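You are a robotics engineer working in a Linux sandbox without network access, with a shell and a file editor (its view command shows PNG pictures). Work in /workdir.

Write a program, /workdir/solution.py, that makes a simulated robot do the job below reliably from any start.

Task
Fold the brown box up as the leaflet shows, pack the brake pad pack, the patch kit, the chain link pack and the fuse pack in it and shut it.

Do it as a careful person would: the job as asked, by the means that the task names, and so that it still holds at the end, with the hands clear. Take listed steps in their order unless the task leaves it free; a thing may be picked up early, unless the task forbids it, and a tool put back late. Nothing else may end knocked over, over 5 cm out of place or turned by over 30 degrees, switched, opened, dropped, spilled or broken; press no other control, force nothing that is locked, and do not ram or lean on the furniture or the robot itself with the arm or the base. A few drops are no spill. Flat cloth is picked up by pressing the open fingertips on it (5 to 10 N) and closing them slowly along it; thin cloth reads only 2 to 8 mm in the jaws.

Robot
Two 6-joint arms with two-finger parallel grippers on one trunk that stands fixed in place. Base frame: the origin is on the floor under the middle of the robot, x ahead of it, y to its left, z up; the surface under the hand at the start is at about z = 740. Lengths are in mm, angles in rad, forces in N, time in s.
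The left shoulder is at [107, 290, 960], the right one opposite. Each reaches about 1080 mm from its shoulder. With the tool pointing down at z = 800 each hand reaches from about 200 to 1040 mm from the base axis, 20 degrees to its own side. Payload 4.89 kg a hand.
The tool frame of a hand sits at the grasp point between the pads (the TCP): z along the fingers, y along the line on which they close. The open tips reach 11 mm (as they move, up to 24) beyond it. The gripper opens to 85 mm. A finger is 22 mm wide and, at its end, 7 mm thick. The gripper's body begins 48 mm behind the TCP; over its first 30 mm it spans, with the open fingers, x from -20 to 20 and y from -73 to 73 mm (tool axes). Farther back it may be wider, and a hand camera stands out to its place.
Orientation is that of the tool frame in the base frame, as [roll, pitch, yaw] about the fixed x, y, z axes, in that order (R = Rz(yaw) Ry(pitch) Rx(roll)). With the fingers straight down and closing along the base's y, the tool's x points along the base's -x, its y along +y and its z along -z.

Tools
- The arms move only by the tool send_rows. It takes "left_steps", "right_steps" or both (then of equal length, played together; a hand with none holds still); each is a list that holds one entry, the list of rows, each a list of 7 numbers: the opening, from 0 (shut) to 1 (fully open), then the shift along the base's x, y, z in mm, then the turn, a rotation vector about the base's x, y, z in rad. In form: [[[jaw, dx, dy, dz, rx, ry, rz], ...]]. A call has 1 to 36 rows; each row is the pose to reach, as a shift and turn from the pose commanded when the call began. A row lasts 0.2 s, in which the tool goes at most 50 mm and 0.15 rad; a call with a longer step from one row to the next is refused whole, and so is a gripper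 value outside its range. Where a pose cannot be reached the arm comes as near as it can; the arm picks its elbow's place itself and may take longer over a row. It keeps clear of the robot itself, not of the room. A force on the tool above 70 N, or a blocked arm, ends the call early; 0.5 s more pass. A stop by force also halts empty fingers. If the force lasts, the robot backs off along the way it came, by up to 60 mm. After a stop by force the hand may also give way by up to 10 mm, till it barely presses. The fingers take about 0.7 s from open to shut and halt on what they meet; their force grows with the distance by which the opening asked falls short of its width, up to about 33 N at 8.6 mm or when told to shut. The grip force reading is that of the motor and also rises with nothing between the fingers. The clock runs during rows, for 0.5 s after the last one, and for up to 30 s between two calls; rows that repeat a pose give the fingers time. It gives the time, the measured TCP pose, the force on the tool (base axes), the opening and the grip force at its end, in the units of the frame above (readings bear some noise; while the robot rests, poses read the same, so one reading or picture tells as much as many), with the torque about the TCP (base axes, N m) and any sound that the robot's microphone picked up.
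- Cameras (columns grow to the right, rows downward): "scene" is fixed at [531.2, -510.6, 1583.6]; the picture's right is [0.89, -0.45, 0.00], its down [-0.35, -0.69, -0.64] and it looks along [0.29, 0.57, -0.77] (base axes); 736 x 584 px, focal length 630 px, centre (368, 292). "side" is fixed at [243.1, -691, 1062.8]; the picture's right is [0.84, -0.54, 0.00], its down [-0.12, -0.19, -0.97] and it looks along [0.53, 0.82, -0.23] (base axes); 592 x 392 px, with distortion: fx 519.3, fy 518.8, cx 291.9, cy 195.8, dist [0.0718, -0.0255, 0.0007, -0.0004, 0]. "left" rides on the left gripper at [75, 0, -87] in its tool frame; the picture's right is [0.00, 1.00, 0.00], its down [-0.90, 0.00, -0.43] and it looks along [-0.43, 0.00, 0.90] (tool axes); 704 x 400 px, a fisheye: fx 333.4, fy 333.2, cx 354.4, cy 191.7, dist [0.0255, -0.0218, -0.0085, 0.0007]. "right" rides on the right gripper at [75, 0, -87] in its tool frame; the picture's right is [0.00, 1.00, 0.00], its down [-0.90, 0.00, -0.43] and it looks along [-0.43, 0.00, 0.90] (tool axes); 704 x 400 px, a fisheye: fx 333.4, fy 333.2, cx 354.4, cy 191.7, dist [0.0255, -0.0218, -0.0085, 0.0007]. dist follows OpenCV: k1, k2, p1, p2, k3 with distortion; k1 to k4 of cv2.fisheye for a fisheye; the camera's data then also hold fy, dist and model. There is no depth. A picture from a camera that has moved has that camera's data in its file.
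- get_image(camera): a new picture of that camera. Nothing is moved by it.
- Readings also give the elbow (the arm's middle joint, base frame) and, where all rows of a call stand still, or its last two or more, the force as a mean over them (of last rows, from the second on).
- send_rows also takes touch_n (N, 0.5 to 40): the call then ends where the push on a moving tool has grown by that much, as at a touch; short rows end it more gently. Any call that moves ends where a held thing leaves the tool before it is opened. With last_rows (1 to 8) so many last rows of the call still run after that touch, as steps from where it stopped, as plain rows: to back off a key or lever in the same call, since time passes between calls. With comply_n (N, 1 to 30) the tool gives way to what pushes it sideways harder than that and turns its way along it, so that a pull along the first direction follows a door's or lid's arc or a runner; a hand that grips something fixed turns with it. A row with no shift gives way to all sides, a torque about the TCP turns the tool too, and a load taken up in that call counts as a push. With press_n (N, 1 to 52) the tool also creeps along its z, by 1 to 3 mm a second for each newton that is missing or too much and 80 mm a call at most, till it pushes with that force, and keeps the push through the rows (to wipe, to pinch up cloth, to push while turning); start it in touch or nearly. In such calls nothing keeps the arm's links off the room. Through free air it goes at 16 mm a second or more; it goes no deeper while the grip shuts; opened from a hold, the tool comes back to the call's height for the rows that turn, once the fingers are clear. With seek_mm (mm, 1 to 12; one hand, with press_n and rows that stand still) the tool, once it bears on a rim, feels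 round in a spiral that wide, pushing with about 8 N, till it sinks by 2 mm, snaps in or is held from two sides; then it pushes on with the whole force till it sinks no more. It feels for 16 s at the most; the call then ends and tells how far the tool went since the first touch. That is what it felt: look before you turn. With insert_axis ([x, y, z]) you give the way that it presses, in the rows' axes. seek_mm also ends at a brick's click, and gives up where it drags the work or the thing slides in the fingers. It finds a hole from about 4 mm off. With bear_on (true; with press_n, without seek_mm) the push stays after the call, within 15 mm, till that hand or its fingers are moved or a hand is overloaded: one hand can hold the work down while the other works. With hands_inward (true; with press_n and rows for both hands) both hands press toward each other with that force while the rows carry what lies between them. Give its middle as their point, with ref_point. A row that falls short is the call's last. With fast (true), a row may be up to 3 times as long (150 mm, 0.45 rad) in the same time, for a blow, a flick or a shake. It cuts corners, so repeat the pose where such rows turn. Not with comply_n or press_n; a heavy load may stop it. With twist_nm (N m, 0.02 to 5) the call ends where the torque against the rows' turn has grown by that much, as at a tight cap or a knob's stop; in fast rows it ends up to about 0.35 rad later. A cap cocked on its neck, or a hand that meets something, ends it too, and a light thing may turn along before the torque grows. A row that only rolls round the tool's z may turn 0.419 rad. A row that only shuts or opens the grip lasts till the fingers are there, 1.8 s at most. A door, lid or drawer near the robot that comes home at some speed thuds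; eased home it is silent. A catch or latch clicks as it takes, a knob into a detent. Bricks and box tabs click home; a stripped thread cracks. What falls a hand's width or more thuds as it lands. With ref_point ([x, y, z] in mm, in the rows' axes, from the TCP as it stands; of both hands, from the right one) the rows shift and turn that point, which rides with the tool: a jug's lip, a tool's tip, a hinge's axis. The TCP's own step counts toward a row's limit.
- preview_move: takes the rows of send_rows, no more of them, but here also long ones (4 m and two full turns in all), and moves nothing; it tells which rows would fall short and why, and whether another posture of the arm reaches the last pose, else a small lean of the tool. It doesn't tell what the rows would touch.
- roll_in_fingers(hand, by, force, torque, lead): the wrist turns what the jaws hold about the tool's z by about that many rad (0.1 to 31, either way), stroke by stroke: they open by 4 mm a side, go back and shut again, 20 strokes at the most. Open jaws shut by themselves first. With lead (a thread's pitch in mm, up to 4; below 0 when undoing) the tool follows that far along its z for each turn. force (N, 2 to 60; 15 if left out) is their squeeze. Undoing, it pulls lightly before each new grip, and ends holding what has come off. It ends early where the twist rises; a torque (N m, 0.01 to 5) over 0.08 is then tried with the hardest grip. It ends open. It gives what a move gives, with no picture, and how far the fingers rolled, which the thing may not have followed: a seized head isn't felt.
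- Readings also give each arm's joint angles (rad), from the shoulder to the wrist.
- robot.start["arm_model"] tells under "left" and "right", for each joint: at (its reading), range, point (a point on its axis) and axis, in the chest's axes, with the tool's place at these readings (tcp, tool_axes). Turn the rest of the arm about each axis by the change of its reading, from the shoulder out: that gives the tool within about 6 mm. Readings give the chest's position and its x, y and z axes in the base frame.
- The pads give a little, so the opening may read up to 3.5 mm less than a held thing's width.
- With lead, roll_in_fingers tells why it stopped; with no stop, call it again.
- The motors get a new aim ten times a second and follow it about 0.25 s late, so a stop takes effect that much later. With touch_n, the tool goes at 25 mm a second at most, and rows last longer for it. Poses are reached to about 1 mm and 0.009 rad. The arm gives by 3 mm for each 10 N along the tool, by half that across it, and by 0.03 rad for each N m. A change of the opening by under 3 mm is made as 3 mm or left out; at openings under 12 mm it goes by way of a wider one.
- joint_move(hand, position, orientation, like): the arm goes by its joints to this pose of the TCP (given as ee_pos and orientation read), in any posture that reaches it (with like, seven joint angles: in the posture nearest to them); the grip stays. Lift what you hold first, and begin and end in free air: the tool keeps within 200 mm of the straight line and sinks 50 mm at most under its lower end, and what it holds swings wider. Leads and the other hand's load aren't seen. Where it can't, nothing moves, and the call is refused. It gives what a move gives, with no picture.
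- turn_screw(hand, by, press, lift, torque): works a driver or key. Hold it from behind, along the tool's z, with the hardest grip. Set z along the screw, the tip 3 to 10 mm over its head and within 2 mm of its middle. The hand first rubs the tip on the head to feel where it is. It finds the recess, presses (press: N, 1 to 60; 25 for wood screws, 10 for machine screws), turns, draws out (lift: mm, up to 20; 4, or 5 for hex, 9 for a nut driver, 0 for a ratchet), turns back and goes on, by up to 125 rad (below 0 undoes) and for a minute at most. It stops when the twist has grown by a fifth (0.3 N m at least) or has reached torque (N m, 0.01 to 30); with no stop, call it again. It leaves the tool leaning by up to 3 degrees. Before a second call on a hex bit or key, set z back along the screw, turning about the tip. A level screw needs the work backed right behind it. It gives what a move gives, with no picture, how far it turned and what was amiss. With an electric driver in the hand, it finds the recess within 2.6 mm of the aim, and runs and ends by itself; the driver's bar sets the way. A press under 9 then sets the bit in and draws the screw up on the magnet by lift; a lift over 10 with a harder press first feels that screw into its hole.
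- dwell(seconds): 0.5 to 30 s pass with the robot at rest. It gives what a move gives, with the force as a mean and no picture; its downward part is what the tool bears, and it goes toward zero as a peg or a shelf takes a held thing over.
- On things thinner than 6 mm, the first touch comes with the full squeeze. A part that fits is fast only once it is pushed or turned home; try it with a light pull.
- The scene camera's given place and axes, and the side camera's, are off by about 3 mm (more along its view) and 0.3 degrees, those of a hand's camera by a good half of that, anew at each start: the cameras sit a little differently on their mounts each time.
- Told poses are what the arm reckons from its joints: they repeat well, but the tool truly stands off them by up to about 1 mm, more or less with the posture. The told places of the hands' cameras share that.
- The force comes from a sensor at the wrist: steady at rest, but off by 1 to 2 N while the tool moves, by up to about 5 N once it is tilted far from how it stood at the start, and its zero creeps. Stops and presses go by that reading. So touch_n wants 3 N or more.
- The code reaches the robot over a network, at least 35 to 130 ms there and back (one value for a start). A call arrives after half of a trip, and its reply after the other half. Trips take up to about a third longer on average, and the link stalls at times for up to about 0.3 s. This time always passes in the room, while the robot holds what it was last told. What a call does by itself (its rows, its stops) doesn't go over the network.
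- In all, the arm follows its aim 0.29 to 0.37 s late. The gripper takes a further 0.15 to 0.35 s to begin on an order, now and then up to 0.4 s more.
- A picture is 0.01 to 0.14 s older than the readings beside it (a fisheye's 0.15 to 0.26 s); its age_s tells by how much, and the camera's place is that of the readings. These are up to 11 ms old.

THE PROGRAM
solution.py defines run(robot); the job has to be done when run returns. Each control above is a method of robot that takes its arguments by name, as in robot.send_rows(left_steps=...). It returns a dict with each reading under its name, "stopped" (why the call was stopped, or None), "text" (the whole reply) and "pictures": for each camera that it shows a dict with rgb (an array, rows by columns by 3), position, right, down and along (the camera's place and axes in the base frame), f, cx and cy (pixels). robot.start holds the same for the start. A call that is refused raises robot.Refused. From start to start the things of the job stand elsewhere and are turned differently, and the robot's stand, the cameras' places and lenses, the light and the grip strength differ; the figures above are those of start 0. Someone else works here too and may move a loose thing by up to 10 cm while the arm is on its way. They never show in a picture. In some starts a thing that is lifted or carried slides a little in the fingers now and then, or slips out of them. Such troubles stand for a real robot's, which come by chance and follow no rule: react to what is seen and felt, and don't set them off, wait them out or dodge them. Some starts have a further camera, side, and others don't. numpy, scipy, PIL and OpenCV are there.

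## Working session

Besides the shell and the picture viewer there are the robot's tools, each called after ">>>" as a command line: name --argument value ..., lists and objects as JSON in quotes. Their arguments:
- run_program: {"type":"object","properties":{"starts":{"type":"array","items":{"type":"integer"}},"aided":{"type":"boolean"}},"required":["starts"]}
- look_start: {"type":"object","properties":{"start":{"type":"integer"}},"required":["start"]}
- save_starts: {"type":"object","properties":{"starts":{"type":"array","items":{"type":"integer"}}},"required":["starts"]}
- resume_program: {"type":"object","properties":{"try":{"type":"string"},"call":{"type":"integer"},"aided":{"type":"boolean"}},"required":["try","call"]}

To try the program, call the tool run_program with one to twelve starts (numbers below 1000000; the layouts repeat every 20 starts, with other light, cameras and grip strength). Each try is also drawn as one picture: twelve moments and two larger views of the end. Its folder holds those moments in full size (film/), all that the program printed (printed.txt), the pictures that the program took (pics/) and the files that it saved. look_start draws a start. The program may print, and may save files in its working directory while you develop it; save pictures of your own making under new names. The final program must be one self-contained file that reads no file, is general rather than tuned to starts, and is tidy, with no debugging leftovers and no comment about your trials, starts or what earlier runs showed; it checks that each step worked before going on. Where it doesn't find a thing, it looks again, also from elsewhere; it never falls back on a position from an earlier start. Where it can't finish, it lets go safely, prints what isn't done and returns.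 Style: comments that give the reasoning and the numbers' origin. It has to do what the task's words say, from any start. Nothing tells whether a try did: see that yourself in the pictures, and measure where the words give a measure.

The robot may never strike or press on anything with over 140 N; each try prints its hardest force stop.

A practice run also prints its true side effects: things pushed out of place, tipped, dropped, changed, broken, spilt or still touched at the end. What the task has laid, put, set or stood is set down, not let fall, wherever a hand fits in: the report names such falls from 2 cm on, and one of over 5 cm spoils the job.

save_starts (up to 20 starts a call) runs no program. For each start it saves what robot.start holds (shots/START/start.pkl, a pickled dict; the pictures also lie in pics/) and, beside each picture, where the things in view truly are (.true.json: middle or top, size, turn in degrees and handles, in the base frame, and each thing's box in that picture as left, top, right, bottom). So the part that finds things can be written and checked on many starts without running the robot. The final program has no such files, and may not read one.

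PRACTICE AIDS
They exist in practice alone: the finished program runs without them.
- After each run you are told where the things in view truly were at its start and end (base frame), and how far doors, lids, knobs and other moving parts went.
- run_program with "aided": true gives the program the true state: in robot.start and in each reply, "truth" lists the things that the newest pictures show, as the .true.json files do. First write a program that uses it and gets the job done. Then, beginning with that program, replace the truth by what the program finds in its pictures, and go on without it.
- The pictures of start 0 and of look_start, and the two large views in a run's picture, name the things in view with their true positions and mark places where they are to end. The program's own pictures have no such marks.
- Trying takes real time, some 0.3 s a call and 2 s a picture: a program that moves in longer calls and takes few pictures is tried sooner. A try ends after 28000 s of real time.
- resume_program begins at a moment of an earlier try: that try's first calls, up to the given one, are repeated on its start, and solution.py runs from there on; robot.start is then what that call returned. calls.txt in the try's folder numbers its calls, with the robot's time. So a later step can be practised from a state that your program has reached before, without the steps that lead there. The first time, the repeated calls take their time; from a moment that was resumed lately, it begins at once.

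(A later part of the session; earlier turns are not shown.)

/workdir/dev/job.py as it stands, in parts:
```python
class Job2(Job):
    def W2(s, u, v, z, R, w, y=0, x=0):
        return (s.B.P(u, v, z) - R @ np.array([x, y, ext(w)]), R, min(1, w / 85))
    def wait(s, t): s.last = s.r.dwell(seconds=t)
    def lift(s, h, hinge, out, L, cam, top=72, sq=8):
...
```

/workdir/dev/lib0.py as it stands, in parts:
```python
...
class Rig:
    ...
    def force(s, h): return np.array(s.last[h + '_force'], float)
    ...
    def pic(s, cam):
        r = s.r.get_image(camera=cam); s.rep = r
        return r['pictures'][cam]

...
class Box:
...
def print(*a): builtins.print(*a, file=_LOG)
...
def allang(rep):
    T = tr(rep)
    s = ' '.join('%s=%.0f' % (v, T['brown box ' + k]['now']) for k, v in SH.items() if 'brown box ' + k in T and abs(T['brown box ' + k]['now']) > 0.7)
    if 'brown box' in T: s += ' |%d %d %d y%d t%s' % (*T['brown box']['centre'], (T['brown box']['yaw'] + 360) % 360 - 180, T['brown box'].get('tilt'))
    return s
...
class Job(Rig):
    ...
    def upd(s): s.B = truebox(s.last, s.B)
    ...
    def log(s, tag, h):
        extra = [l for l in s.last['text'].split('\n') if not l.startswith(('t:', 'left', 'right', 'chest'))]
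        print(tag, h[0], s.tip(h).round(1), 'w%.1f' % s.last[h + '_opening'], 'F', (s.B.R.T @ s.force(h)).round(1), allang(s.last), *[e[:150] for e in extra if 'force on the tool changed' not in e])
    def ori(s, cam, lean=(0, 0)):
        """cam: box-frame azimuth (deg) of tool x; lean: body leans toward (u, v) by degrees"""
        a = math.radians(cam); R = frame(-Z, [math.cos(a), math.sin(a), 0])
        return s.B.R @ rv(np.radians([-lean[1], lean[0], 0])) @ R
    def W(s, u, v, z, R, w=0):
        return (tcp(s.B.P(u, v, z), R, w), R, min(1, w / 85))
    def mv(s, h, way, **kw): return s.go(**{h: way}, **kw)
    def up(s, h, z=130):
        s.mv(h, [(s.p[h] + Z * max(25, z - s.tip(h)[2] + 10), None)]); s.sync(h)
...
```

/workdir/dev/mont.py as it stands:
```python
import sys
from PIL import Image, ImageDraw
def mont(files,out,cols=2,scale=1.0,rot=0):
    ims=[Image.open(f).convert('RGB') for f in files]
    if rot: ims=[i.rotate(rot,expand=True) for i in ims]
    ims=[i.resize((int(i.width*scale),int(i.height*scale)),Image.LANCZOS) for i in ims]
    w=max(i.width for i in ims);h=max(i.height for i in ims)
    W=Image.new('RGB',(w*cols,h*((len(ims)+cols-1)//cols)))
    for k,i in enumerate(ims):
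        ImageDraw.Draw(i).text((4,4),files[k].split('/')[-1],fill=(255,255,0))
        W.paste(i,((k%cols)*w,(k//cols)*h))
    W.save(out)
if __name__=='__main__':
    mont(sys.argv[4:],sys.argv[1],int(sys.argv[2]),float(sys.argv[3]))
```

View /workdir/v/a.png

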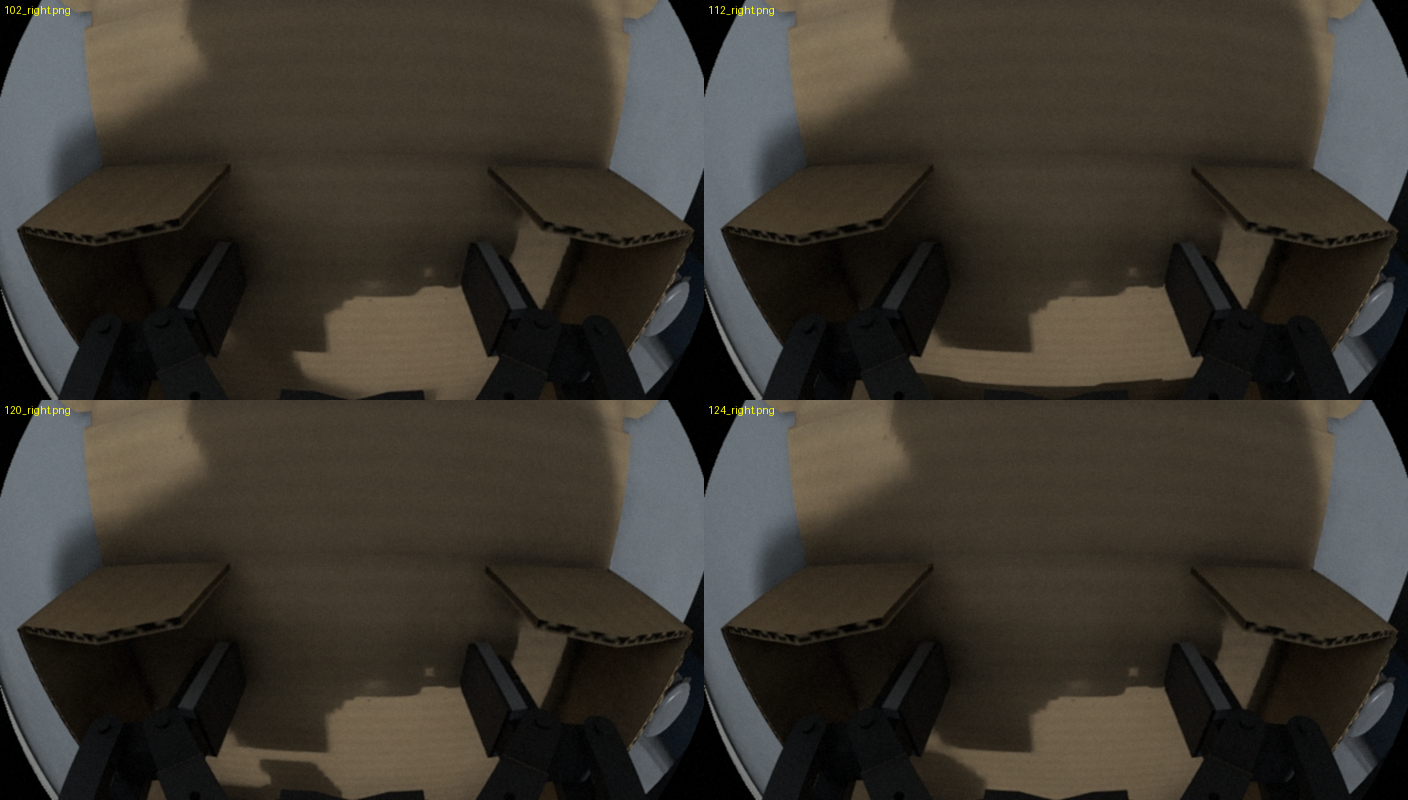

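```bash
cd /workdir && cat > dev/e4.py <<'E'
def run(robot):
    g = Job2(robot)
    g.jaw['left'] = 0
    g.B = Box((550, 73), math.radians(9.6)); g.upd()
    g.pic('scene'); g.pic('side')
    h = 'left'
    g.log('start', h)
    for i in range(6):
        g.mv(h, [(g.p[h] - 3 * Z, None)] + [(None, None)], step=2); g.log('down', h)
    g.wait(3); g.log('held', h)
    R = g.ori(180)
    g.mv(h, [(None, None, .4)] * 4); g.log('open', h)
    g.up(h); g.log('up', h)
    g.pic('scene'); g.pic('side'); print(allang(g.rep))
E
cat dev/lib0.py dev/job.py dev/e4.py > solution.py
```

```text
(no output)
```

>>> resume_program --try "011_start4" --call 89 --aided true

```text
start 4: the program ran to its end; ended at 275 s after 13 calls; force stops 0; side effects: spares box is still touched; picture: runs/012_start4/film.png
truly, at the start (base frame, mm): brown box middle [545.0, 73.0, 741.0], turned -171.0 degrees; brake pad pack middle [493.0, 322.0, 750.0], turned 130.0 degrees; brown box inside top [545.0, 71.0, 743.0], turned -171.0 degrees; patch kit middle [657.0, 532.0, 750.0], turned -102.0 degrees; chain link pack middle [714.0, 300.0, 749.0], turned -15.0 degrees; fuse pack middle [586.0, 395.0, 749.0], turned -88.0 degrees; brown box back wall middle [563.0, -37.0, 741.0], turned to -0.0 degrees (shut 90.0, open 0.0); brown box left back ear middle [682.0, -17.0, 741.0], turned to 0.0 degrees (shut 90.0, open 0.0); brown box right back ear middle [443.0, -56.0, 741.0], turned to 0.0 degrees (shut 90.0, open 0.0); brown box left side middle [664.0, 92.0, 741.0], turned to 0.0 degrees (shut 90.0, open 0.0); brown box inner wall middle [518.0, 237.0, 741.0], turned to -0.0 degrees (shut 90.0, open 0.0); brown box right side middle [425.0, 53.0, 741.0], turned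 to 0.0 degrees (shut 90.0, open 0.0); brown box lid middle [580.0, -142.0, 741.0], turned to 0.0 degrees (shut 90.0, open 0.0); brown box wall top middle [522.0, 210.0, 741.0], turned to -0.0 degrees (shut 90.0, open 0.0); brown box front wall middle [527.0, 182.0, 741.0], turned to -0.0 degrees (shut 90.0, open 0.0); brown box left lid wing middle [690.0, -127.0, 741.0], turned to 0.0 degrees (shut 90.0, open 0.0)
truly, at the end (base frame, mm): brown box middle [550.0, 73.0, 741.0], turned -170.0 degrees; brake pad pack middle [493.0, 322.0, 750.0], turned 129.0 degrees; brown box inside top [551.0, 72.0, 743.0], turned -170.0 degrees; patch kit middle [657.0, 532.0, 750.0], turned -102.0 degrees; chain link pack middle [714.0, 300.0, 749.0], turned -15.0 degrees; fuse pack middle [586.0, 395.0, 749.0], turned -88.0 degrees; brown box back wall middle [569.0, -36.0, 742.0], turned to 0.4 degrees (shut 90.0, open 0.0); brown box left back ear middle [633.0, 3.0, 767.0], turned to 89.6 degrees (shut 90.0, open 0.0); brown box right back ear middle [495.0, -21.0, 767.0], turned to 89.6 degrees (shut 90.0, open 0.0); brown box inner wall middle [534.0, 166.0, 795.0], turned to 75.2 degrees (shut 90.0, open 0.0); brown box left side middle [646.0, 90.0, 766.0], turned to 88.4 degrees (shut 90.0, open 0.0); brown box right side middle [454.0, 57.0, 766.0], turned to 87.6 degrees (shut 90.0, open 0.0); brown box wall top middle [530.0, 188.0, 784.0], turned to 34.1 degrees (shut 90.0, open 0.0); brown box front wall middle [533.0, 173.0, 761.0], turned to 52.3 degrees (shut 90.0, open 0.0); brown box right front ear middle [469.0, 144.0, 767.0], turned to 88.5 degrees (shut 90.0, open 0.0); brown box left front ear middle [603.0, 167.0, 767.0], turned to 88.5 degrees (shut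 90.0, open 0.0)
truly, parts that move: brown box back wall turns from 90 (shut) to 0 (open) degrees: -0 at the start, -0.8 to 0.4 on the way, 0.4 at the end; brown box left back ear turns from 90 (shut) to 0 (open) degrees: 0 at the start, -44.1 to 151.4 on the way, 89.6 at the end; brown box right back ear turns from 90 (shut) to 0 (open) degrees: 0 at the start, -37.9 to 152 on the way, 89.6 at the end; brown box left side turns from 90 (shut) to 0 (open) degrees: 0 at the start, 0 to 150.7 on the way, 88.4 at the end; brown box inner wall turns from 90 (shut) to 0 (open) degrees: -0 at the start, -0 to 133.6 on the way, 75.2 at the end; brown box right side turns from 90 (shut) to 0 (open) degrees: 0 at the start, 0 to 149.1 on the way, 87.6 at the end; brown box lid turns from 90 (shut) to 0 (open) degrees: 0 at the start, -0.3 to 0.2 on the way, -0.1 at the end; brown box wall top turns from 90 (shut) to 0 (open) degrees: -0 at the start, -1.8 to 60.8 on the way, 34.1 at the end
```

```bash
cd /workdir && ./lg 220
```

```text
start l [ 0.1 81.6 24.1] w12.7 F [ 1.4 -2.6  4.9] Sn=89 Sf=89 Enf=90 Eff=90 Enb=90 Efb=90 FW=91 WT=42 IW=127 |550 73 741 y10 t0
down l [ 0.3 82.6 23.1] w11.3 F [-0.4  1.6 11. ] Sn=89 Sf=89 Enf=90 Eff=90 Enb=90 Efb=90 FW=91 WT=50 IW=124 |550 73 741 y10 t0
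down l [-0.  83.6 22.4] w9.1 F [-1.2  4.6 15.2] Sn=89 Sf=89 Enf=90 Eff=90 Enb=90 Efb=90 FW=91 WT=57 IW=122 |550 73 741 y10 t0
down l [ 0.1 83.6 22.2] w9.1 F [-2.8  7.8 25.4] Sn=89 Sf=89 Enf=90 Eff=90 Enb=90 Efb=90 FW=91 WT=59 IW=121 |550 73 741 y10 t0
down l [ 0.1 83.6 22.2] w9.1 F [-3.6  8.4 30.4] Sn=89 Sf=89 Enf=90 Eff=90 Enb=90 Efb=90 FW=90 WT=59 IW=120 |550 73 741 y10 t0
down l [ 0.4 83.5 20.4] w9.1 F [-3.2  6.5 34.6] Sn=89 Sf=89 Enf=90 Eff=90 Enb=90 Efb=90 FW=90 WT=60 IW=120 |550 73 741 y10 t0
down l [ 0.9 83.5 17. ] w9.1 F [-3.2  6.6 34.8] Sn=89 Sf=89 Enf=90 Eff=90 Enb=90 Efb=90 FW=90 WT=60 IW=119 |550 73 741 y10 t0
held l [ 1.  83.5 17. ] w9.1 F [-2.7  6.6 34.5] Sn=89 Sf=89 Enf=90 Eff=90 Enb=90 Efb=90 FW=90 WT=61 IW=119 |550 73 741 y10 t0
open l [ 1.4 83.6 18.1] w34.3 F [-0.  -1.2  2.3] Sn=89 Sf=89 Enf=90 Eff=90 Enb=90 Efb=90 FW=88 WT=48 IW=110 |550 73 741 y10 t0
up l [ -0.7  82.8 126.8] w34.1 F [-0.3  0.2  0.3] Sn=88 Sf=88 Enf=88 Eff=88 Enb=90 Efb=90 FW=52 WT=34 IW=75 |550 73 741 y10 t0
Sn=88 Sf=88 Enf=88 Eff=88 Enb=90 Efb=90 FW=52 WT=34 IW=75 |550 73 741 y10 t0
```

```bash
cd /workdir && cat > dev/e4.py <<'E'
def run(robot):
    g = Job2(robot)
    g.B = Box((550, 73), math.radians(9.6)); g.upd()
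    h = 'left'; U = -50
    R = g.ori(180, (0, 35)); w = 39
    def outer(v, z, R, w): return g.W2(U, v, z, R, w, w / 2)
    g.mv(h, [outer(165, 140, R, w), outer(165, 46, R, w)]); g.log('r0', h)
    g.mv(h, [outer(v, z, R, w) for v, z in ((150, 42), (130, 41), (115, 40), (100, 39), (87, 38))], step=6); g.log('r1', h)
    g.up('right')
    Rr = g.ori(-90, (8, 0))
    g.mv('right', [g.W(62, -60, 130, Rr)])
    g.pic('scene')
    for phi, w, z in ((27, 39, 32), (18, 37, 27), (10, 32, 24), (4, 22, 22), (0, 14, 22), (0, 11, 22)):
        for k in range(2):
            g.mv(h, [outer(87.5, z, g.ori(180, (0, phi)), w), (None, None), (None, None)], step=6, turn=0.05); g.log('r2', h)
            if not g.last['stopped']: break
    g.mv('right', [g.W(62, 81, 100, Rr), g.W(62, 81, 62, Rr)]); g.log('above', 'right')
    g.pic('scene'); g.pic('side'); g.pic('left')
    for z in range(56, 36, -3):
        g.mv('right', [g.W(62, 81, z, Rr), (None, None)], step=3); g.log('press', 'right')
        if g.force('right')[2] > 48: break
    g.wait(2); g.log('held', 'right')
    g.pic('left')
    g.up('right'); g.log('r up', h)
    g.mv(h, [(None, None, .4)] * 4); g.log('open', h)
    g.up(h); g.log('up', h)
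    g.pic('scene'); g.pic('side'); print(allang(g.rep))
E
cat dev/lib0.py dev/job.py dev/e4.py > solution.py
```

```text
(no output)
```

>>> resume_program --try "011_start4" --call 76 --aided true

```text
start 4: the program ran to its end; ended at 274 s after 29 calls; force stops 0; side effects: none; picture: runs/013_start4/film.png
truly, at the start (base frame, mm): brown box middle [545.0, 73.0, 741.0], turned -171.0 degrees; brake pad pack middle [493.0, 322.0, 750.0], turned 130.0 degrees; brown box inside top [545.0, 71.0, 743.0], turned -171.0 degrees; patch kit middle [657.0, 532.0, 750.0], turned -102.0 degrees; chain link pack middle [714.0, 300.0, 749.0], turned -15.0 degrees; fuse pack middle [586.0, 395.0, 749.0], turned -88.0 degrees; brown box back wall middle [563.0, -37.0, 741.0], turned to -0.0 degrees (shut 90.0, open 0.0); brown box left back ear middle [682.0, -17.0, 741.0], turned to 0.0 degrees (shut 90.0, open 0.0); brown box right back ear middle [443.0, -56.0, 741.0], turned to 0.0 degrees (shut 90.0, open 0.0); brown box left side middle [664.0, 92.0, 741.0], turned to 0.0 degrees (shut 90.0, open 0.0); brown box inner wall middle [518.0, 237.0, 741.0], turned to -0.0 degrees (shut 90.0, open 0.0); brown box right side middle [425.0, 53.0, 741.0], turned to 0.0 degrees (shut 90.0, open 0.0); brown box lid middle [580.0, -142.0, 741.0], turned to 0.0 degrees (shut 90.0, open 0.0); brown box wall top middle [522.0, 210.0, 741.0], turned to -0.0 degrees (shut 90.0, open 0.0); brown box front wall middle [527.0, 182.0, 741.0], turned to -0.0 degrees (shut 90.0, open 0.0); brown box left lid wing middle [690.0, -127.0, 741.0], turned to 0.0 degrees (shut 90.0, open 0.0)
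truly, at the end (base frame, mm): brown box middle [550.0, 65.0, 742.0], turned -169.0 degrees; brake pad pack middle [493.0, 322.0, 750.0], turned 129.0 degrees; brown box inside top [550.0, 64.0, 743.0], turned -169.0 degrees; patch kit middle [657.0, 532.0, 750.0], turned -102.0 degrees; chain link pack middle [714.0, 300.0, 749.0], turned -15.0 degrees; fuse pack middle [586.0, 395.0, 749.0], turned -88.0 degrees; brown box inner wall middle [532.0, 162.0, 799.0], turned to 75.7 degrees (shut 90.0, open 0.0); brown box right front ear middle [467.0, 136.0, 767.0], turned to 88.3 degrees (shut 90.0, open 0.0); brown box wall top middle [528.0, 181.0, 784.0], turned to 20.7 degrees (shut 90.0, open 0.0); brown box front wall middle [531.0, 165.0, 761.0], turned to 52.2 degrees (shut 90.0, open 0.0); brown box right side middle [454.0, 48.0, 766.0], turned to 87.6 degrees (shut 90.0, open 0.0); brown box left front ear middle [601.0, 160.0, 767.0], turned to 88.4 degrees (shut 90.0, open 0.0); brown box left side middle [645.0, 83.0, 766.0], turned to 88.4 degrees (shut 90.0, open 0.0); brown box right back ear middle [496.0, -30.0, 767.0], turned to 89.2 degrees (shut 90.0, open 0.0); brown box left back ear middle [634.0, -4.0, 767.0], turned to 89.2 degrees (shut 90.0, open 0.0); brown box back wall middle [570.0, -44.0, 742.0], turned to -0.0 degrees (shut 90.0, open 0.0)
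truly, parts that move: brown box back wall turns from 90 (shut) to 0 (open) degrees: -0 at the start, -0.8 to 0.4 on the way, -0 at the end; brown box left back ear turns from 90 (shut) to 0 (open) degrees: 0 at the start, -44.1 to 151.4 on the way, 89.2 at the end; brown box right back ear turns from 90 (shut) to 0 (open) degrees: 0 at the start, -37.9 to 152 on the way, 89.2 at the end; brown box left side turns from 90 (shut) to 0 (open) degrees: 0 at the start, 0 to 150.7 on the way, 88.4 at the end; brown box inner wall turns from 90 (shut) to 0 (open) degrees: -0 at the start, -0 to 135.8 on the way, 75.7 at the end; brown box right side turns from 90 (shut) to 0 (open) degrees: 0 at the start, 0 to 149.1 on the way, 87.6 at the end; brown box lid turns from 90 (shut) to 0 (open) degrees: 0 at the start, -0.3 to 0.2 on the way, -0.1 at the end; brown box wall top turns from 90 (shut) to 0 (open) degrees: -0 at the start, -1.8 to 39.5 on the way, 20.7 at the end
```

```bash
cd /workdir && ./lg 220
```

```text
r0 l [-49.2 148.8  57. ] w39.1 F [-0.1 -0.1  0.4] Sn=87 Sf=88 Enf=90 Eff=90 Enb=90 Efb=90 FW=51 IW=36 |550 73 741 y10 t0
r1 l [-49.4  71.2  50.2] w39.1 F [0.3 0.8 1.2] Sn=87 Sf=88 Enf=90 Eff=90 Enb=90 Efb=90 FW=90 WT=6 IW=78 |550 73 741 y10 t0
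r2 l [-48.8  70.3  41. ] w39.6 F [-0.3  0.1  2.7] Sn=87 Sf=88 Enf=90 Eff=90 Enb=90 Efb=90 FW=90 WT=7 IW=96 |550 72 741 y10 t0
r2 l [-48.2  69.9  33. ] w36.7 F [ 0.7 -0.4  3.4] Sn=87 Sf=88 Enf=90 Eff=90 Enb=90 Efb=90 FW=90 WT=9 IW=111 |550 72 741 y10 t0
r2 l [-48.5  71.6  27.1] w31.9 F [ 1.  -1.3  3.9] Sn=87 Sf=88 Enf=89 Eff=90 Enb=90 Efb=90 FW=88 WT=9 IW=125 |550 71 741 y10 t0
r2 l [-48.3  75.7  24.6] w23.5 F [ 0.9 -2.   5.5] Sn=88 Sf=88 Enf=90 Eff=90 Enb=90 Efb=90 FW=90 WT=12 IW=136 |550 72 741 y10 t0
r2 l [-48.8  80.4  23.4] w19.2 F [-0.7  0.   6.3] Sn=89 Sf=89 Enf=90 Eff=90 Enb=90 Efb=90 FW=90 WT=24 IW=133 |549 75 742 y10 t0
r2 l [-48.3  82.   23.2] w16.1 F [-0.7  0.3  5.8] Sn=89 Sf=89 Enf=90 Eff=90 Enb=90 Efb=90 FW=90 WT=34 IW=130 |549 75 742 y10 t0
above r [62.2 81.5 83.3] w0.0 F [ 0.  -0.4  0. ] Sn=89 Sf=89 Enf=90 Eff=90 Enb=90 Efb=90 FW=90 WT=36 IW=129 |549 75 742 y10 t0
press r [61.9 81.4 82.3] w0.0 F [-0.2 -0.3  0.1] Sn=89 Sf=89 Enf=90 Eff=90 Enb=90 Efb=90 FW=90 WT=37 IW=129 |549 75 742 y10 t0
press r [61.9 81.4 82.3] w0.0 F [-0.2 -0.1 -0.1] Sn=89 Sf=89 Enf=90 Eff=90 Enb=90 Efb=90 FW=90 WT=37 IW=128 |549 75 742 y10 t0
press r [61.9 81.4 82.3] w0.0 F [-0.1 -0.1 -0.2] Sn=89 Sf=89 Enf=90 Eff=90 Enb=90 Efb=90 FW=90 WT=38 IW=128 |549 75 742 y10 t0
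press r [61.9 81.4 82.3] w0.0 F [-0.2 -0.1 -0.2] Sn=89 Sf=89 Enf=90 Eff=90 Enb=90 Efb=90 FW=90 WT=38 IW=128 |549 75 742 y10 t0
press r [61.9 81.4 82.3] w0.0 F [-0.  -0.1 -0.1] Sn=89 Sf=89 Enf=90 Eff=90 Enb=90 Efb=90 FW=90 WT=38 IW=128 |549 75 742 y10 t0
press r [61.9 81.4 82.3] w0.0 F [ 0.1 -0.  -0.1] Sn=89 Sf=89 Enf=90 Eff=90 Enb=90 Efb=90 FW=90 WT=39 IW=128 |549 75 742 y10 t0
press r [61.9 81.4 82.3] w0.0 F [-0.  -0.1 -0.2] Sn=89 Sf=89 Enf=90 Eff=90 Enb=90 Efb=90 FW=90 WT=39 IW=128 |549 75 742 y10 t0
held r [61.9 81.4 82.3] w0.0 F [-0.1 -0.2  0. ] Sn=89 Sf=89 Enf=90 Eff=90 Enb=89 Efb=90 FW=90 WT=39 IW=128 |549 74 742 y10 t0
r up l [-48.6  82.3  22.3] w14.4 F [-0.1  1.3  4. ] Sn=90 Sf=90 Enf=90 Eff=90 Enb=89 Efb=90 FW=90 WT=40 IW=128 |549 74 742 y10 t0
open l [-48.5  82.1  24. ] w34.1 F [ 0.  -0.9  2.3] Sn=89 Sf=89 Enf=89 Eff=89 Enb=89 Efb=89 FW=87 WT=29 IW=115 |549 78 741 y10 t0
up l [-49.4  81.6  80.7] w33.6 F [-0.1  0.   0.5] Sn=88 Sf=88 Enf=88 Eff=88 Enb=89 Efb=89 FW=52 WT=21 IW=76 |550 65 742 y11 t0
Sn=88 Sf=88 Enf=88 Eff=88 Enb=89 Efb=89 FW=52 WT=21 IW=76 |550 65 742 y11 t0
```

```bash
cd /workdir && ls runs/013_start4/pics; python3 dev/mont.py v/a.png 2 1 $(ls runs/013_start4/pics/*.png | tail -7 | head -3) runs/013_start4/film/09*
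```

```text
112_scene.json
112_scene.png
120_scene.json
120_scene.png
121_side.json
121_side.png
122_left.json
122_left.png
131_left.json
131_left.png
136_scene.json
136_scene.png
137_side.json
137_side.png
```

View /workdir/v/a.png

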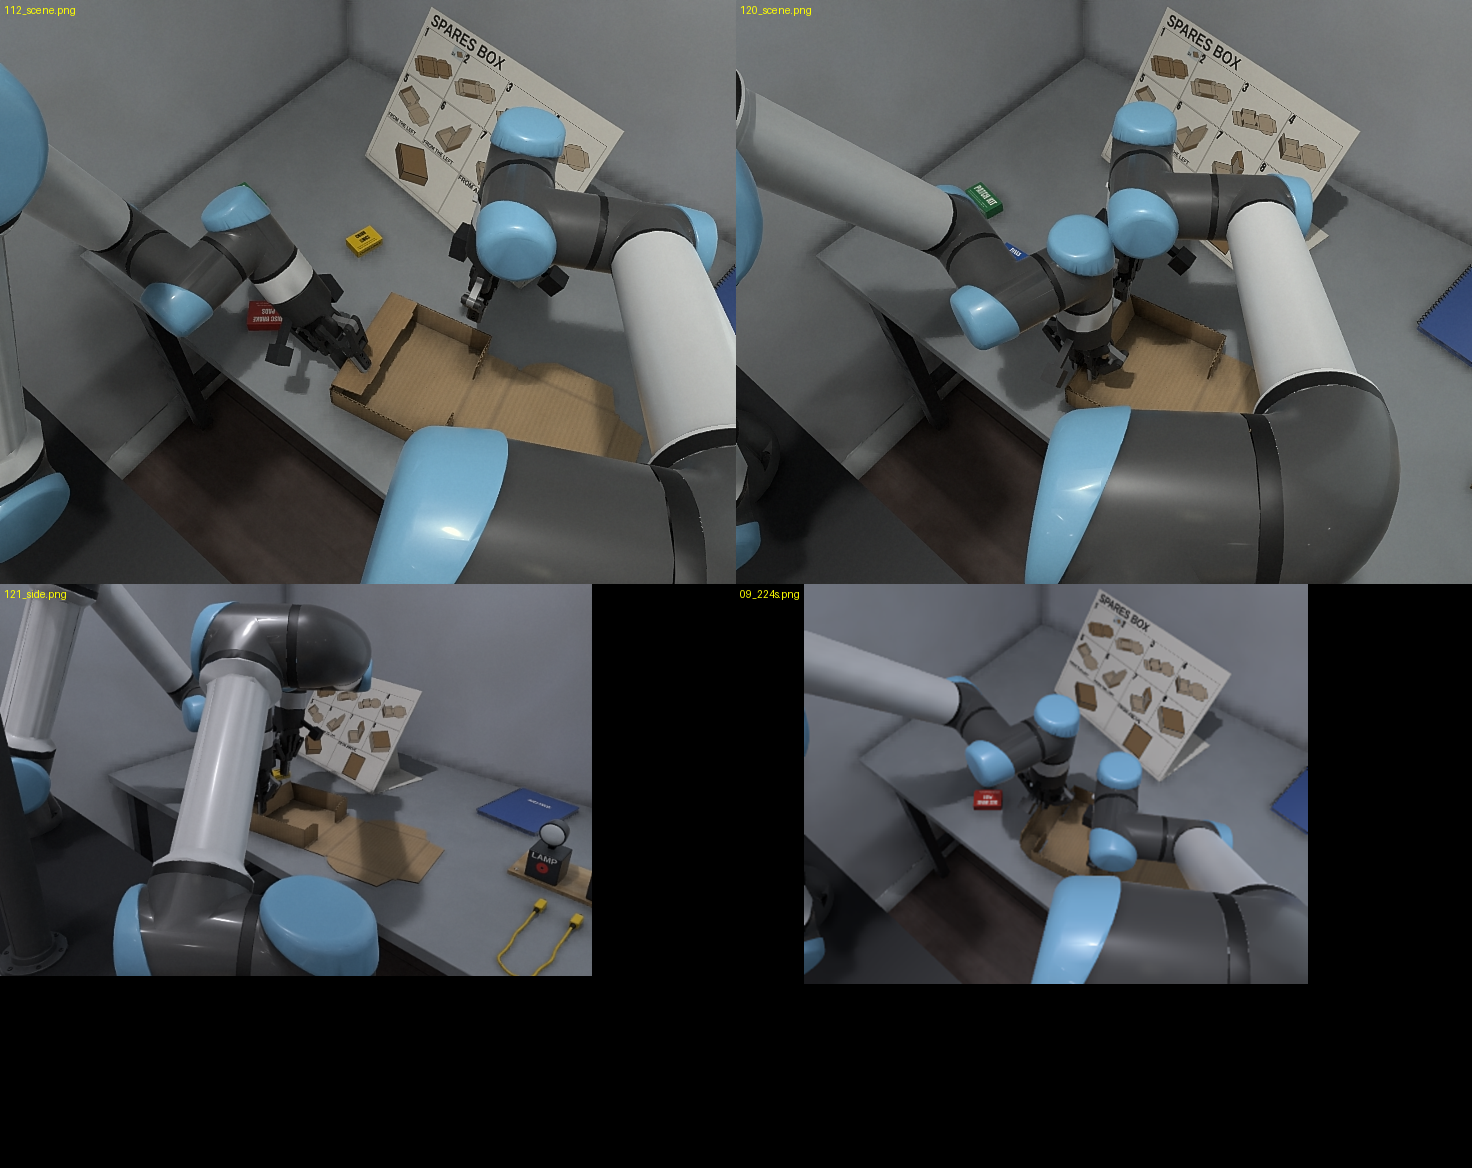

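```bash
cd /workdir && sed -n 48,56p runs/011_start4/calls.txt && cat > dev/e4.py <<'E'
def run(robot):
    g = Job2(robot)
    g.B = Box((548, 73), math.radians(9.6)); g.upd()
    h = 'left'
    at = g.lift(h, (0, 142), (0, 1), 48, 90)
    def corner(a, r=36):
        t = math.radians(a); return at(r * math.cos(t) + 1.5 * math.sin(t), 1.5 + r * math.sin(t) - 1.5 * math.cos(t))
    g.mv(h, [at(40, 8), at(32, 15), at(20, 26)] + [corner(a) for a in range(90, 151, 10)], step=6); g.log('150', h)
    for z in (14, 10, 6, 3, 0):
        g.mv(h, [at(-35, z)], step=4); g.log('flat', h)
    g.wait(6); g.log('held', h)
    g.mv(h, [corner(a) for a in (150, 130, 110, 90, 70)] + [at(30, 34), at(30, 70)], step=12); g.log('rest', h)
    g.upd()
    at = g.lift(h, (0, 86.5), (0, 1), 57, 90, top=60)
    g.pic('scene')
    g.mv(h, [at(48, 8), at(38, 17), at(24, 32), at(1.5, 42)], step=6); g.log('FW90', h)
    g.pic('scene'); g.pic('side')
    for d, z in ((1.5, 53), (-1, 52.5), (-3, 52), (-5, 50), (-7, 48), (-9, 45), (-10, 42), (-10, 39)):
        g.mv(h, [at(d, z), (None, None)], step=4); g.log('iron %s %s' % (d, z), h)
    g.wait(3); g.log('held', h)
    g.pic('scene'); g.pic('side'); g.pic('left')
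    g.up(h); g.log('up', h)
    g.pic('scene'); g.pic('side'); print(allang(g.rep))
E
cat dev/lib0.py dev/job.py dev/e4.py > solution.py
```

```text
48 173.7 s dwell
49 178.0 s send_rows
50 179.5 s send_rows
51 181.3 s send_rows
52 185.4 s send_rows
53 186.9 s send_rows
54 187.0 s get_image
55 187.0 s get_image
56 188.9 s send_rows
```

>>> resume_program --try "011_start4" --call 55 --aided true

```text
start 4: the program ran to its end; ended at 256 s after 39 calls; force stops 0; side effects: spares box is still touched; picture: runs/014_start4/film.png
truly, at the start (base frame, mm): brown box middle [545.0, 73.0, 741.0], turned -171.0 degrees; brake pad pack middle [493.0, 322.0, 750.0], turned 130.0 degrees; brown box inside top [545.0, 71.0, 743.0], turned -171.0 degrees; patch kit middle [657.0, 532.0, 750.0], turned -102.0 degrees; chain link pack middle [714.0, 300.0, 749.0], turned -15.0 degrees; fuse pack middle [586.0, 395.0, 749.0], turned -88.0 degrees; brown box back wall middle [563.0, -37.0, 741.0], turned to -0.0 degrees (shut 90.0, open 0.0); brown box left back ear middle [682.0, -17.0, 741.0], turned to 0.0 degrees (shut 90.0, open 0.0); brown box right back ear middle [443.0, -56.0, 741.0], turned to 0.0 degrees (shut 90.0, open 0.0); brown box left side middle [664.0, 92.0, 741.0], turned to 0.0 degrees (shut 90.0, open 0.0); brown box inner wall middle [518.0, 237.0, 741.0], turned to -0.0 degrees (shut 90.0, open 0.0); brown box right side middle [425.0, 53.0, 741.0], turned to 0.0 degrees (shut 90.0, open 0.0); brown box lid middle [580.0, -142.0, 741.0], turned to 0.0 degrees (shut 90.0, open 0.0); brown box wall top middle [522.0, 210.0, 741.0], turned to -0.0 degrees (shut 90.0, open 0.0); brown box front wall middle [527.0, 182.0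, 741.0], turned to -0.0 degrees (shut 90.0, open 0.0); brown box left lid wing middle [690.0, -127.0, 741.0], turned to 0.0 degrees (shut 90.0, open 0.0)
truly, at the end (base frame, mm): brown box middle [551.0, 71.0, 741.0], turned -170.0 degrees; brake pad pack middle [493.0, 322.0, 750.0], turned 130.0 degrees; brown box inside top [551.0, 70.0, 743.0], turned -170.0 degrees; chain link pack middle [714.0, 300.0, 749.0], turned -15.0 degrees; fuse pack middle [586.0, 395.0, 749.0], turned -88.0 degrees; brown box back wall middle [569.0, -38.0, 742.0], turned to 0.5 degrees (shut 90.0, open 0.0); brown box left back ear middle [634.0, 1.0, 767.0], turned to 89.6 degrees (shut 90.0, open 0.0); brown box right back ear middle [495.0, -23.0, 768.0], turned to 89.6 degrees (shut 90.0, open 0.0); brown box inner wall middle [534.0, 168.0, 799.0], turned to 84.3 degrees (shut 90.0, open 0.0); brown box left side middle [647.0, 88.0, 766.0], turned to 87.4 degrees (shut 90.0, open 0.0); brown box right side middle [454.0, 55.0, 766.0], turned to 86.0 degrees (shut 90.0, open 0.0); brown box wall top middle [531.0, 187.0, 784.0], turned to 11.5 degrees (shut 90.0, open 0.0); brown box front wall middle [534.0, 171.0, 761.0], turned to 52.9 degrees (shut 90.0, open 0.0); brown box right front ear middle [469.0, 142.0, 768.0], turned to 89.9 degrees (shut 90.0, open 0.0); brown box left front ear middle [604.0, 165.0, 767.0], turned to 89.6 degrees (shut 90.0, open 0.0); brown box lid middle [587.0, -143.0, 742.0], turned to -0.5 degrees (shut 90.0, open 0.0)
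truly, parts that move: brown box back wall turns from 90 (shut) to 0 (open) degrees: -0 at the start, -0.8 to 0.5 on the way, 0.5 at the end; brown box left back ear turns from 90 (shut) to 0 (open) degrees: 0 at the start, -44.1 to 151.4 on the way, 89.6 at the end; brown box right back ear turns from 90 (shut) to 0 (open) degrees: 0 at the start, -37.9 to 152 on the way, 89.6 at the end; brown box left side turns from 90 (shut) to 0 (open) degrees: 0 at the start, 0 to 150.7 on the way, 87.4 at the end; brown box inner wall turns from 90 (shut) to 0 (open) degrees: -0 at the start, -0 to 155 on the way, 84.3 at the end; brown box right side turns from 90 (shut) to 0 (open) degrees: 0 at the start, 0 to 149.1 on the way, 86 at the end; brown box lid turns from 90 (shut) to 0 (open) degrees: 0 at the start, -0.5 to 0.2 on the way, -0.5 at the end; brown box wall top turns from 90 (shut) to 0 (open) degrees: -0 at the start, -0.2 to 25.4 on the way, 11.5 at the end
```

```bash
cd /workdir && ./lg 220 | sed 's/Sn=.. Sf=.. //; s/Enb=.. Efb=.. //'
```

```text
edge l [ -0.6 200.5  -0.3] w0.0 F [0.6 2.  0.7] Enf=90 Eff=90 |548 73 741 y10 t0
lifted l [  0.7 166.2  45.9] w0.0 F [-2.6  7.8 14.9] Enf=90 Eff=90 WT=6 IW=68 |549 72 741 y10 t0
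released l [  0.2 205.2   8.5] w0.0 F [ 0.1 -0.1  0.4] Enf=90 Eff=90 IW=35 |549 72 741 y10 t0
150 l [  0.5 121.8  21.9] w0.0 F [-0.   2.3  2.3] Enf=90 Eff=90 FW=2 WT=10 IW=139 |549 72 741 y10 t0
flat l [  0.3 117.2  14.9] w0.0 F [0.6 2.1 2.9] Enf=90 Eff=90 WT=10 IW=152 |549 72 741 y10 t0
flat l [  0.6 116.1  12.1] w0.0 F [-1.1 -1.   6.1] Enf=90 Eff=90 WT=12 IW=155 |549 72 741 y10 t0
flat l [  0.3 115.4   9.3] w0.0 F [-1.1 -1.8  7.3] Enf=90 Eff=90 WT=17 IW=155 |549 72 741 y10 t0
flat l [  0.7 114.8   6.5] w0.0 F [-0.6 -3.   7.8] Enf=90 Eff=90 WT=23 IW=155 |549 72 741 y10 t0
flat l [  0.7 115.1   5.2] w0.0 F [-1.8 -2.3 12.3] Enf=90 Eff=90 WT=25 IW=155 |549 72 741 y10 t0
held l [  0.7 115.2   5.2] w0.0 F [-1.5 -2.  12.5] Enf=90 Eff=90 WT=25 IW=154 |550 72 741 y10 t0
rest l [ -0.1 181.7  70. ] w0.0 F [-0.4 -0.4  0.1] Enf=90 Eff=90 WT=12 IW=92 |550 72 741 y10 t0
edge l [ -0.  154.4  -0.2] w0.0 F [-0.9  1.3  0.8] Enf=90 Eff=90 WT=12 IW=94 |550 73 741 y10 t0
lifted l [  0.4 122.8  48.2] w0.0 F [-2.4  8.  10. ] Enf=90 Eff=90 FW=62 WT=15 IW=93 |550 72 741 y10 t0
released l [  0.  159.6   8.3] w0.0 F [-0.4 -0.2  0.6] Enf=90 Eff=90 FW=32 WT=12 IW=92 |550 72 741 y10 t0
FW90 l [-0.2 98.9 41.8] w0.0 F [-0.7  3.  -0.9] Enf=90 Eff=90 FW=90 WT=12 IW=92 |550 72 741 y10 t0
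iron 1.5 53 l [-0.1 99.  52.9] w0.0 F [ 0.4  1.8 -0.6] Enf=90 Eff=90 FW=89 WT=12 IW=92 |550 72 741 y10 t0
iron -1 52.5 l [-0.3 97.4 53. ] w0.0 F [-0.7  6.8  1.7] Enf=90 Eff=90 FW=91 WT=12 IW=92 |550 72 741 y10 t0
iron -3 52 l [-0.4 97.1 53. ] w0.0 F [-1.   9.1  1.9] Enf=98 Eff=98 FW=91 WT=12 IW=92 |550 72 741 y10 t0
iron -5 50 l [ 0.  96.5 52.9] w0.0 F [-3.2 15.7  7.4] Enf=112 Eff=112 FW=91 WT=13 IW=92 |550 72 741 y10 t0
iron -7 48 l [ 0.2 96.1 53. ] w0.0 F [-3.9 21.3 12.7] Enf=115 Eff=116 FW=92 WT=15 IW=89 |550 72 741 y10 t0
iron -9 45 l [ 0.2 95.7 53.2] w0.0 F [-7.1 25.2 20.5] Enf=117 Eff=118 FW=92 WT=16 IW=87 |550 72 741 y10 t0
iron -10 42 l [ 0.6 95.4 52.7] w0.0 F [-5.8 28.7 26.8] Enf=117 Eff=120 FW=92 WT=17 IW=86 |551 72 741 y10 t0
iron -10 39 l [ 1.2 95.7 49.5] w0.0 F [-5.2 29.1 29.2] Enf=128 Eff=134 FW=92 WT=15 IW=85 |551 72 741 y10 t0
held l [ 1.4 95.3 49.4] w0.0 F [-4.3 28.1 28.8] Enf=128 Eff=137 FW=92 WT=15 IW=84 |551 71 741 y10 t0
up l [ -0.   87.1 129.8] w0.0 F [0.  0.  0.1] Enf=90 FW=53 WT=12 IW=84 |551 71 741 y10 t0
Enf=90 Eff=90 FW=53 WT=12 IW=84 |551 71 741 y10 t0
```

```bash
cd /workdir && sed -n 55,100p runs/014_start4/calls.txt | tr '\n' ';'
```

```text
55 187.0 s get_image;56 189.7 s send_rows;57 191.4 s send_rows;58 193.4 s send_rows;59 197.3 s send_rows;60 199.9 s dwell;61 202.4 s send_rows;62 207.9 s send_rows;63 209.2 s send_rows;64 210.2 s send_rows;65 211.1 s send_rows;66 212.0 s send_rows;67 212.9 s send_rows;68 219.5 s dwell;69 223.3 s send_rows;70 225.3 s send_rows;71 227.1 s send_rows;72 229.1 s send_rows;73 232.6 s send_rows;74 235.2 s dwell;75 237.9 s send_rows;76 237.9 s get_image;77 241.7 s send_rows;78 241.7 s get_image;79 241.8 s get_image;80 243.3 s send_rows;81 244.4 s send_rows;82 245.6 s send_rows;83 246.7 s send_rows;84 247.8 s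 send_rows;85 248.9 s send_rows;86 250.1 s send_rows;87 251.2 s send_rows;88 254.7 s dwell;89 254.8 s get_image;90 254.8 s get_image;91 254.9 s get_image;92 256.2 s send_rows;93 256.3 s get_image;94 256.3 s get_image;
```

```bash
cd /workdir && cat > dev/e4.py <<'E'
def run(robot):
    g = Job2(robot)
    g.B = Box((550, 72), math.radians(9.6)); g.upd()
    h = 'left'
    def face(v, z, lean, k=0, x=0):
        R = g.ori(90, (0, lean)); p, R, j = g.W2(0, v, z, R, 0, 0, x); return (p + k * R[:, 2], R, j)
    g.mv(h, [face(88.5, 44, 0, 0, -11), face(88.5, 44, 45, 0, -11), face(88.5, 57, 45, 0, -11), face(87, 58.5, 45)], step=6); g.log('on', h)
    g.pic('scene')
    for v, z, lean, k in ((86.5, 57.5, 45, 0), (86.5, 57.5, 35, 3), (86, 57, 35, 6), (85, 57, 35, 9), (84, 56, 30, 11), (83, 55, 20, 11), (82, 54, 10, 11), (82, 53, 0, 11), (82, 53, 0, 14)):
        g.mv(h, [face(v, z, lean, k), (None, None)], step=4, turn=.07); g.log('iron %s %s' % (lean, k), h)
    g.wait(3); g.log('held', h)
    g.pic('scene'); g.pic('side'); g.pic('left')
    g.up(h); g.log('up', h)
    g.pic('scene'); g.pic('side'); print(allang(g.rep))
E
cat dev/lib0.py dev/job.py dev/e4.py > solution.py
```

```text
(no output)
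```

>>> resume_program --try "014_start4" --call 79 --aided true

```text
start 4: the program ran to its end; ended at 262 s after 18 calls; force stops 0; side effects: spares box is still touched; picture: runs/015_start4/film.png
truly, at the start (base frame, mm): brown box middle [545.0, 73.0, 741.0], turned -171.0 degrees; brake pad pack middle [493.0, 322.0, 750.0], turned 130.0 degrees; brown box inside top [545.0, 71.0, 743.0], turned -171.0 degrees; patch kit middle [657.0, 532.0, 750.0], turned -102.0 degrees; chain link pack middle [714.0, 300.0, 749.0], turned -15.0 degrees; fuse pack middle [586.0, 395.0, 749.0], turned -88.0 degrees; brown box back wall middle [563.0, -37.0, 741.0], turned to -0.0 degrees (shut 90.0, open 0.0); brown box left back ear middle [682.0, -17.0, 741.0], turned to 0.0 degrees (shut 90.0, open 0.0); brown box right back ear middle [443.0, -56.0, 741.0], turned to 0.0 degrees (shut 90.0, open 0.0); brown box left side middle [664.0, 92.0, 741.0], turned to 0.0 degrees (shut 90.0, open 0.0); brown box inner wall middle [518.0, 237.0, 741.0], turned to -0.0 degrees (shut 90.0, open 0.0); brown box right side middle [425.0, 53.0, 741.0], turned to 0.0 degrees (shut 90.0, open 0.0); brown box lid middle [580.0, -142.0, 741.0], turned to 0.0 degrees (shut 90.0, open 0.0); brown box wall top middle [522.0, 210.0, 741.0], turned to -0.0 degrees (shut 90.0, open 0.0); brown box front wall middle [527.0, 182.0, 741.0], turned to -0.0 degrees (shut 90.0, open 0.0); brown box left lid wing middle [690.0, -127.0, 741.0], turned to 0.0 degrees (shut 90.0, open 0.0)
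truly, at the end (base frame, mm): brown box middle [551.0, 72.0, 741.0], turned -170.0 degrees; brake pad pack middle [493.0, 322.0, 750.0], turned 130.0 degrees; brown box inside top [551.0, 71.0, 743.0], turned -170.0 degrees; chain link pack middle [714.0, 300.0, 749.0], turned -15.0 degrees; fuse pack middle [586.0, 395.0, 749.0], turned -88.0 degrees; brown box back wall middle [569.0, -37.0, 742.0], turned to 0.4 degrees (shut 90.0, open 0.0); brown box left back ear middle [633.0, 2.0, 767.0], turned to 89.6 degrees (shut 90.0, open 0.0); brown box right back ear middle [496.0, -22.0, 767.0], turned to 89.6 degrees (shut 90.0, open 0.0); brown box inner wall middle [534.0, 168.0, 798.0], turned to 85.9 degrees (shut 90.0, open 0.0); brown box left side middle [647.0, 89.0, 766.0], turned to 88.4 degrees (shut 90.0, open 0.0); brown box right side middle [455.0, 56.0, 766.0], turned to 87.6 degrees (shut 90.0, open 0.0); brown box wall top middle [531.0, 188.0, 784.0], turned to 14.3 degrees (shut 90.0, open 0.0); brown box front wall middle [534.0, 173.0, 761.0], turned to 52.6 degrees (shut 90.0, open 0.0); brown box right front ear middle [469.0, 143.0, 767.0], turned to 89.9 degrees (shut 90.0, open 0.0); brown box left front ear middle [604.0, 166.0, 767.0], turned to 89.6 degrees (shut 90.0, open 0.0); brown box lid middle [587.0, -142.0, 742.0], turned to -0.4 degrees (shut 90.0, open 0.0)
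truly, parts that move: brown box back wall turns from 90 (shut) to 0 (open) degrees: -0 at the start, -0 to 0.4 on the way, 0.4 at the end; brown box left back ear turns from 90 (shut) to 0 (open) degrees: 0 at the start, 0 to 89.7 on the way, 89.6 at the end; brown box right back ear turns from 90 (shut) to 0 (open) degrees: 0 at the start, 0 to 89.7 on the way, 89.6 at the end; brown box left side turns from 90 (shut) to 0 (open) degrees: 0 at the start, 0 to 88.4 on the way, 88.4 at the end; brown box inner wall turns from 90 (shut) to 0 (open) degrees: -0 at the start, -0 to 155 on the way, 85.9 at the end; brown box right side turns from 90 (shut) to 0 (open) degrees: 0 at the start, 0 to 87.9 on the way, 87.6 at the end; brown box lid turns from 90 (shut) to 0 (open) degrees: 0 at the start, -0.4 to 0 on the way, -0.4 at the end; brown box wall top turns from 90 (shut) to 0 (open) degrees: -0 at the start, -0.2 to 31.3 on the way, 14.3 at the end
```

```bash
cd /workdir && ./lg 220 | sed 's/Sn=.. Sf=.. //; s/Enb=.. Efb=.. //'
```

```text
on l [-0.1 86.8 59. ] w0.0 F [0.6 1.6 0.8] Enf=90 Eff=90 FW=88 WT=12 IW=92 |550 72 741 y10 t0
iron 45 0 l [-0.  86.4 58.9] w0.0 F [0.3 1.7 4.2] Enf=90 Eff=90 FW=88 WT=12 IW=92 |550 72 741 y10 t0
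iron 35 3 l [ 0.3 85.2 57.2] w0.0 F [0.2 3.8 3.9] Enf=90 Eff=90 FW=90 WT=12 IW=92 |550 72 741 y10 t0
iron 35 6 l [ 0.4 84.4 57.2] w0.0 F [-2.7  8.3 11.6] Enf=94 Eff=94 FW=91 WT=15 IW=92 |550 72 741 y10 t0
iron 35 9 l [ 0.4 83.1 57.2] w0.0 F [-4.9 13.2 19.7] Enf=106 Eff=108 FW=91 WT=20 IW=90 |550 72 741 y10 t0
iron 30 11 l [ 0.6 82.8 56.6] w0.0 F [-6.1 16.2 26.3] Enf=107 Eff=109 FW=91 WT=24 IW=86 |550 72 741 y10 t0
iron 20 11 l [ 0.4 82.7 56.5] w0.0 F [-5.9 13.4 29.3] Enf=107 Eff=109 FW=91 WT=25 IW=85 |550 72 741 y10 t0
iron 10 11 l [ 0.7 82.8 56.5] w0.0 F [-5.  12.4 31.9] Enf=107 Eff=109 FW=91 WT=25 IW=85 |550 72 741 y10 t0
iron 0 11 l [ 0.7 82.5 56.6] w0.0 F [-5.9 10.4 33.9] Enf=107 Eff=109 FW=91 WT=25 IW=85 |550 72 741 y10 t0
iron 0 14 l [ 0.7 82.3 56.4] w0.0 F [-6.3  9.9 42.7] Enf=108 Eff=109 FW=91 WT=27 IW=82 |551 72 741 y10 t0
held l [ 0.8 82.  56.2] w0.0 F [-5.5  8.5 41.9] Enf=108 Eff=110 FW=91 WT=31 IW=78 |551 72 741 y10 t0
up l [ -0.3  81.4 123.1] w0.0 F [-0.4 -0.   0. ] Enf=90 FW=53 WT=14 IW=86 |551 72 741 y10 t0
Enf=90 Eff=90 FW=53 WT=14 IW=86 |551 72 741 y10 t0
```

```bash
cd /workdir && cat > dev/e4.py <<'E'
def run(robot):
    g = Job2(robot)
    g.B = Box((550, 72), math.radians(9.6)); g.upd()
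    h = 'left'; UL = 30; UR = -45
    def face(v, z, lean, k=0, x=0):
        R = g.ori(90, (0, lean)); p, R, j = g.W2(UL, v, z, R, 0, 0, x); return (p + k * R[:, 2], R, j)
    g.mv(h, [face(88.5, 44, 0, 0, -11), face(88.5, 44, 45, 0, -11), face(88.5, 57, 45, 0, -11), face(87, 58.5, 45), face(86, 58, 45)], step=6); g.log('on', h)
    g.up('right', 80)
    Rr = g.ori(-90, (0, -30))
    def sweep(a, r=33, gap=0):
        t = math.radians(a); d = np.array([math.cos(t), math.sin(t)]); n = np.array([d[1], -d[0]])
        c = np.array([83, 54]) + r * d + n * (1.5 + gap + 11 * abs(n @ [math.cos(.5236), math.sin(.5236)]))
        return g.W(UR, c[0], c[1], Rr)
    g.mv('right', [g.W(UR, 20, 100, Rr), sweep(180, gap=5)]); g.log('sw0', 'right')
    for a in (200, 220, 240, 255, 265, 270):
        g.mv('right', [sweep(a), (None, None)], step=5); g.log('sw %d' % a, 'right')
    g.mv('right', [sweep(270, gap=2), (None, None)], step=5); g.log('sw ease', 'right')
    g.pic('scene')
    for v, z, lean, k in ((85, 57, 35, 3), (84, 56, 25, 6), (83, 55, 15, 8), (82, 54, 5, 10), (82, 53, 0, 11), (82, 53, 0, 14)):
        g.mv(h, [face(v, z, lean, k), (None, None)], step=4, turn=.07); g.log('iron %s %s' % (lean, k), h)
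    g.wait(3); g.log('held', h)
    g.pic('scene'); g.pic('side'); g.pic('left')
    g.mv('right', [sweep(270, gap=20), g.W(UR, 0, 120, Rr)]); g.log('r away', h)
    g.up(h); g.log('up', h)
    g.pic('scene'); g.pic('side'); print(allang(g.rep))
E
cat dev/lib0.py dev/job.py dev/e4.py > solution.py
```

```text
(no output)
```

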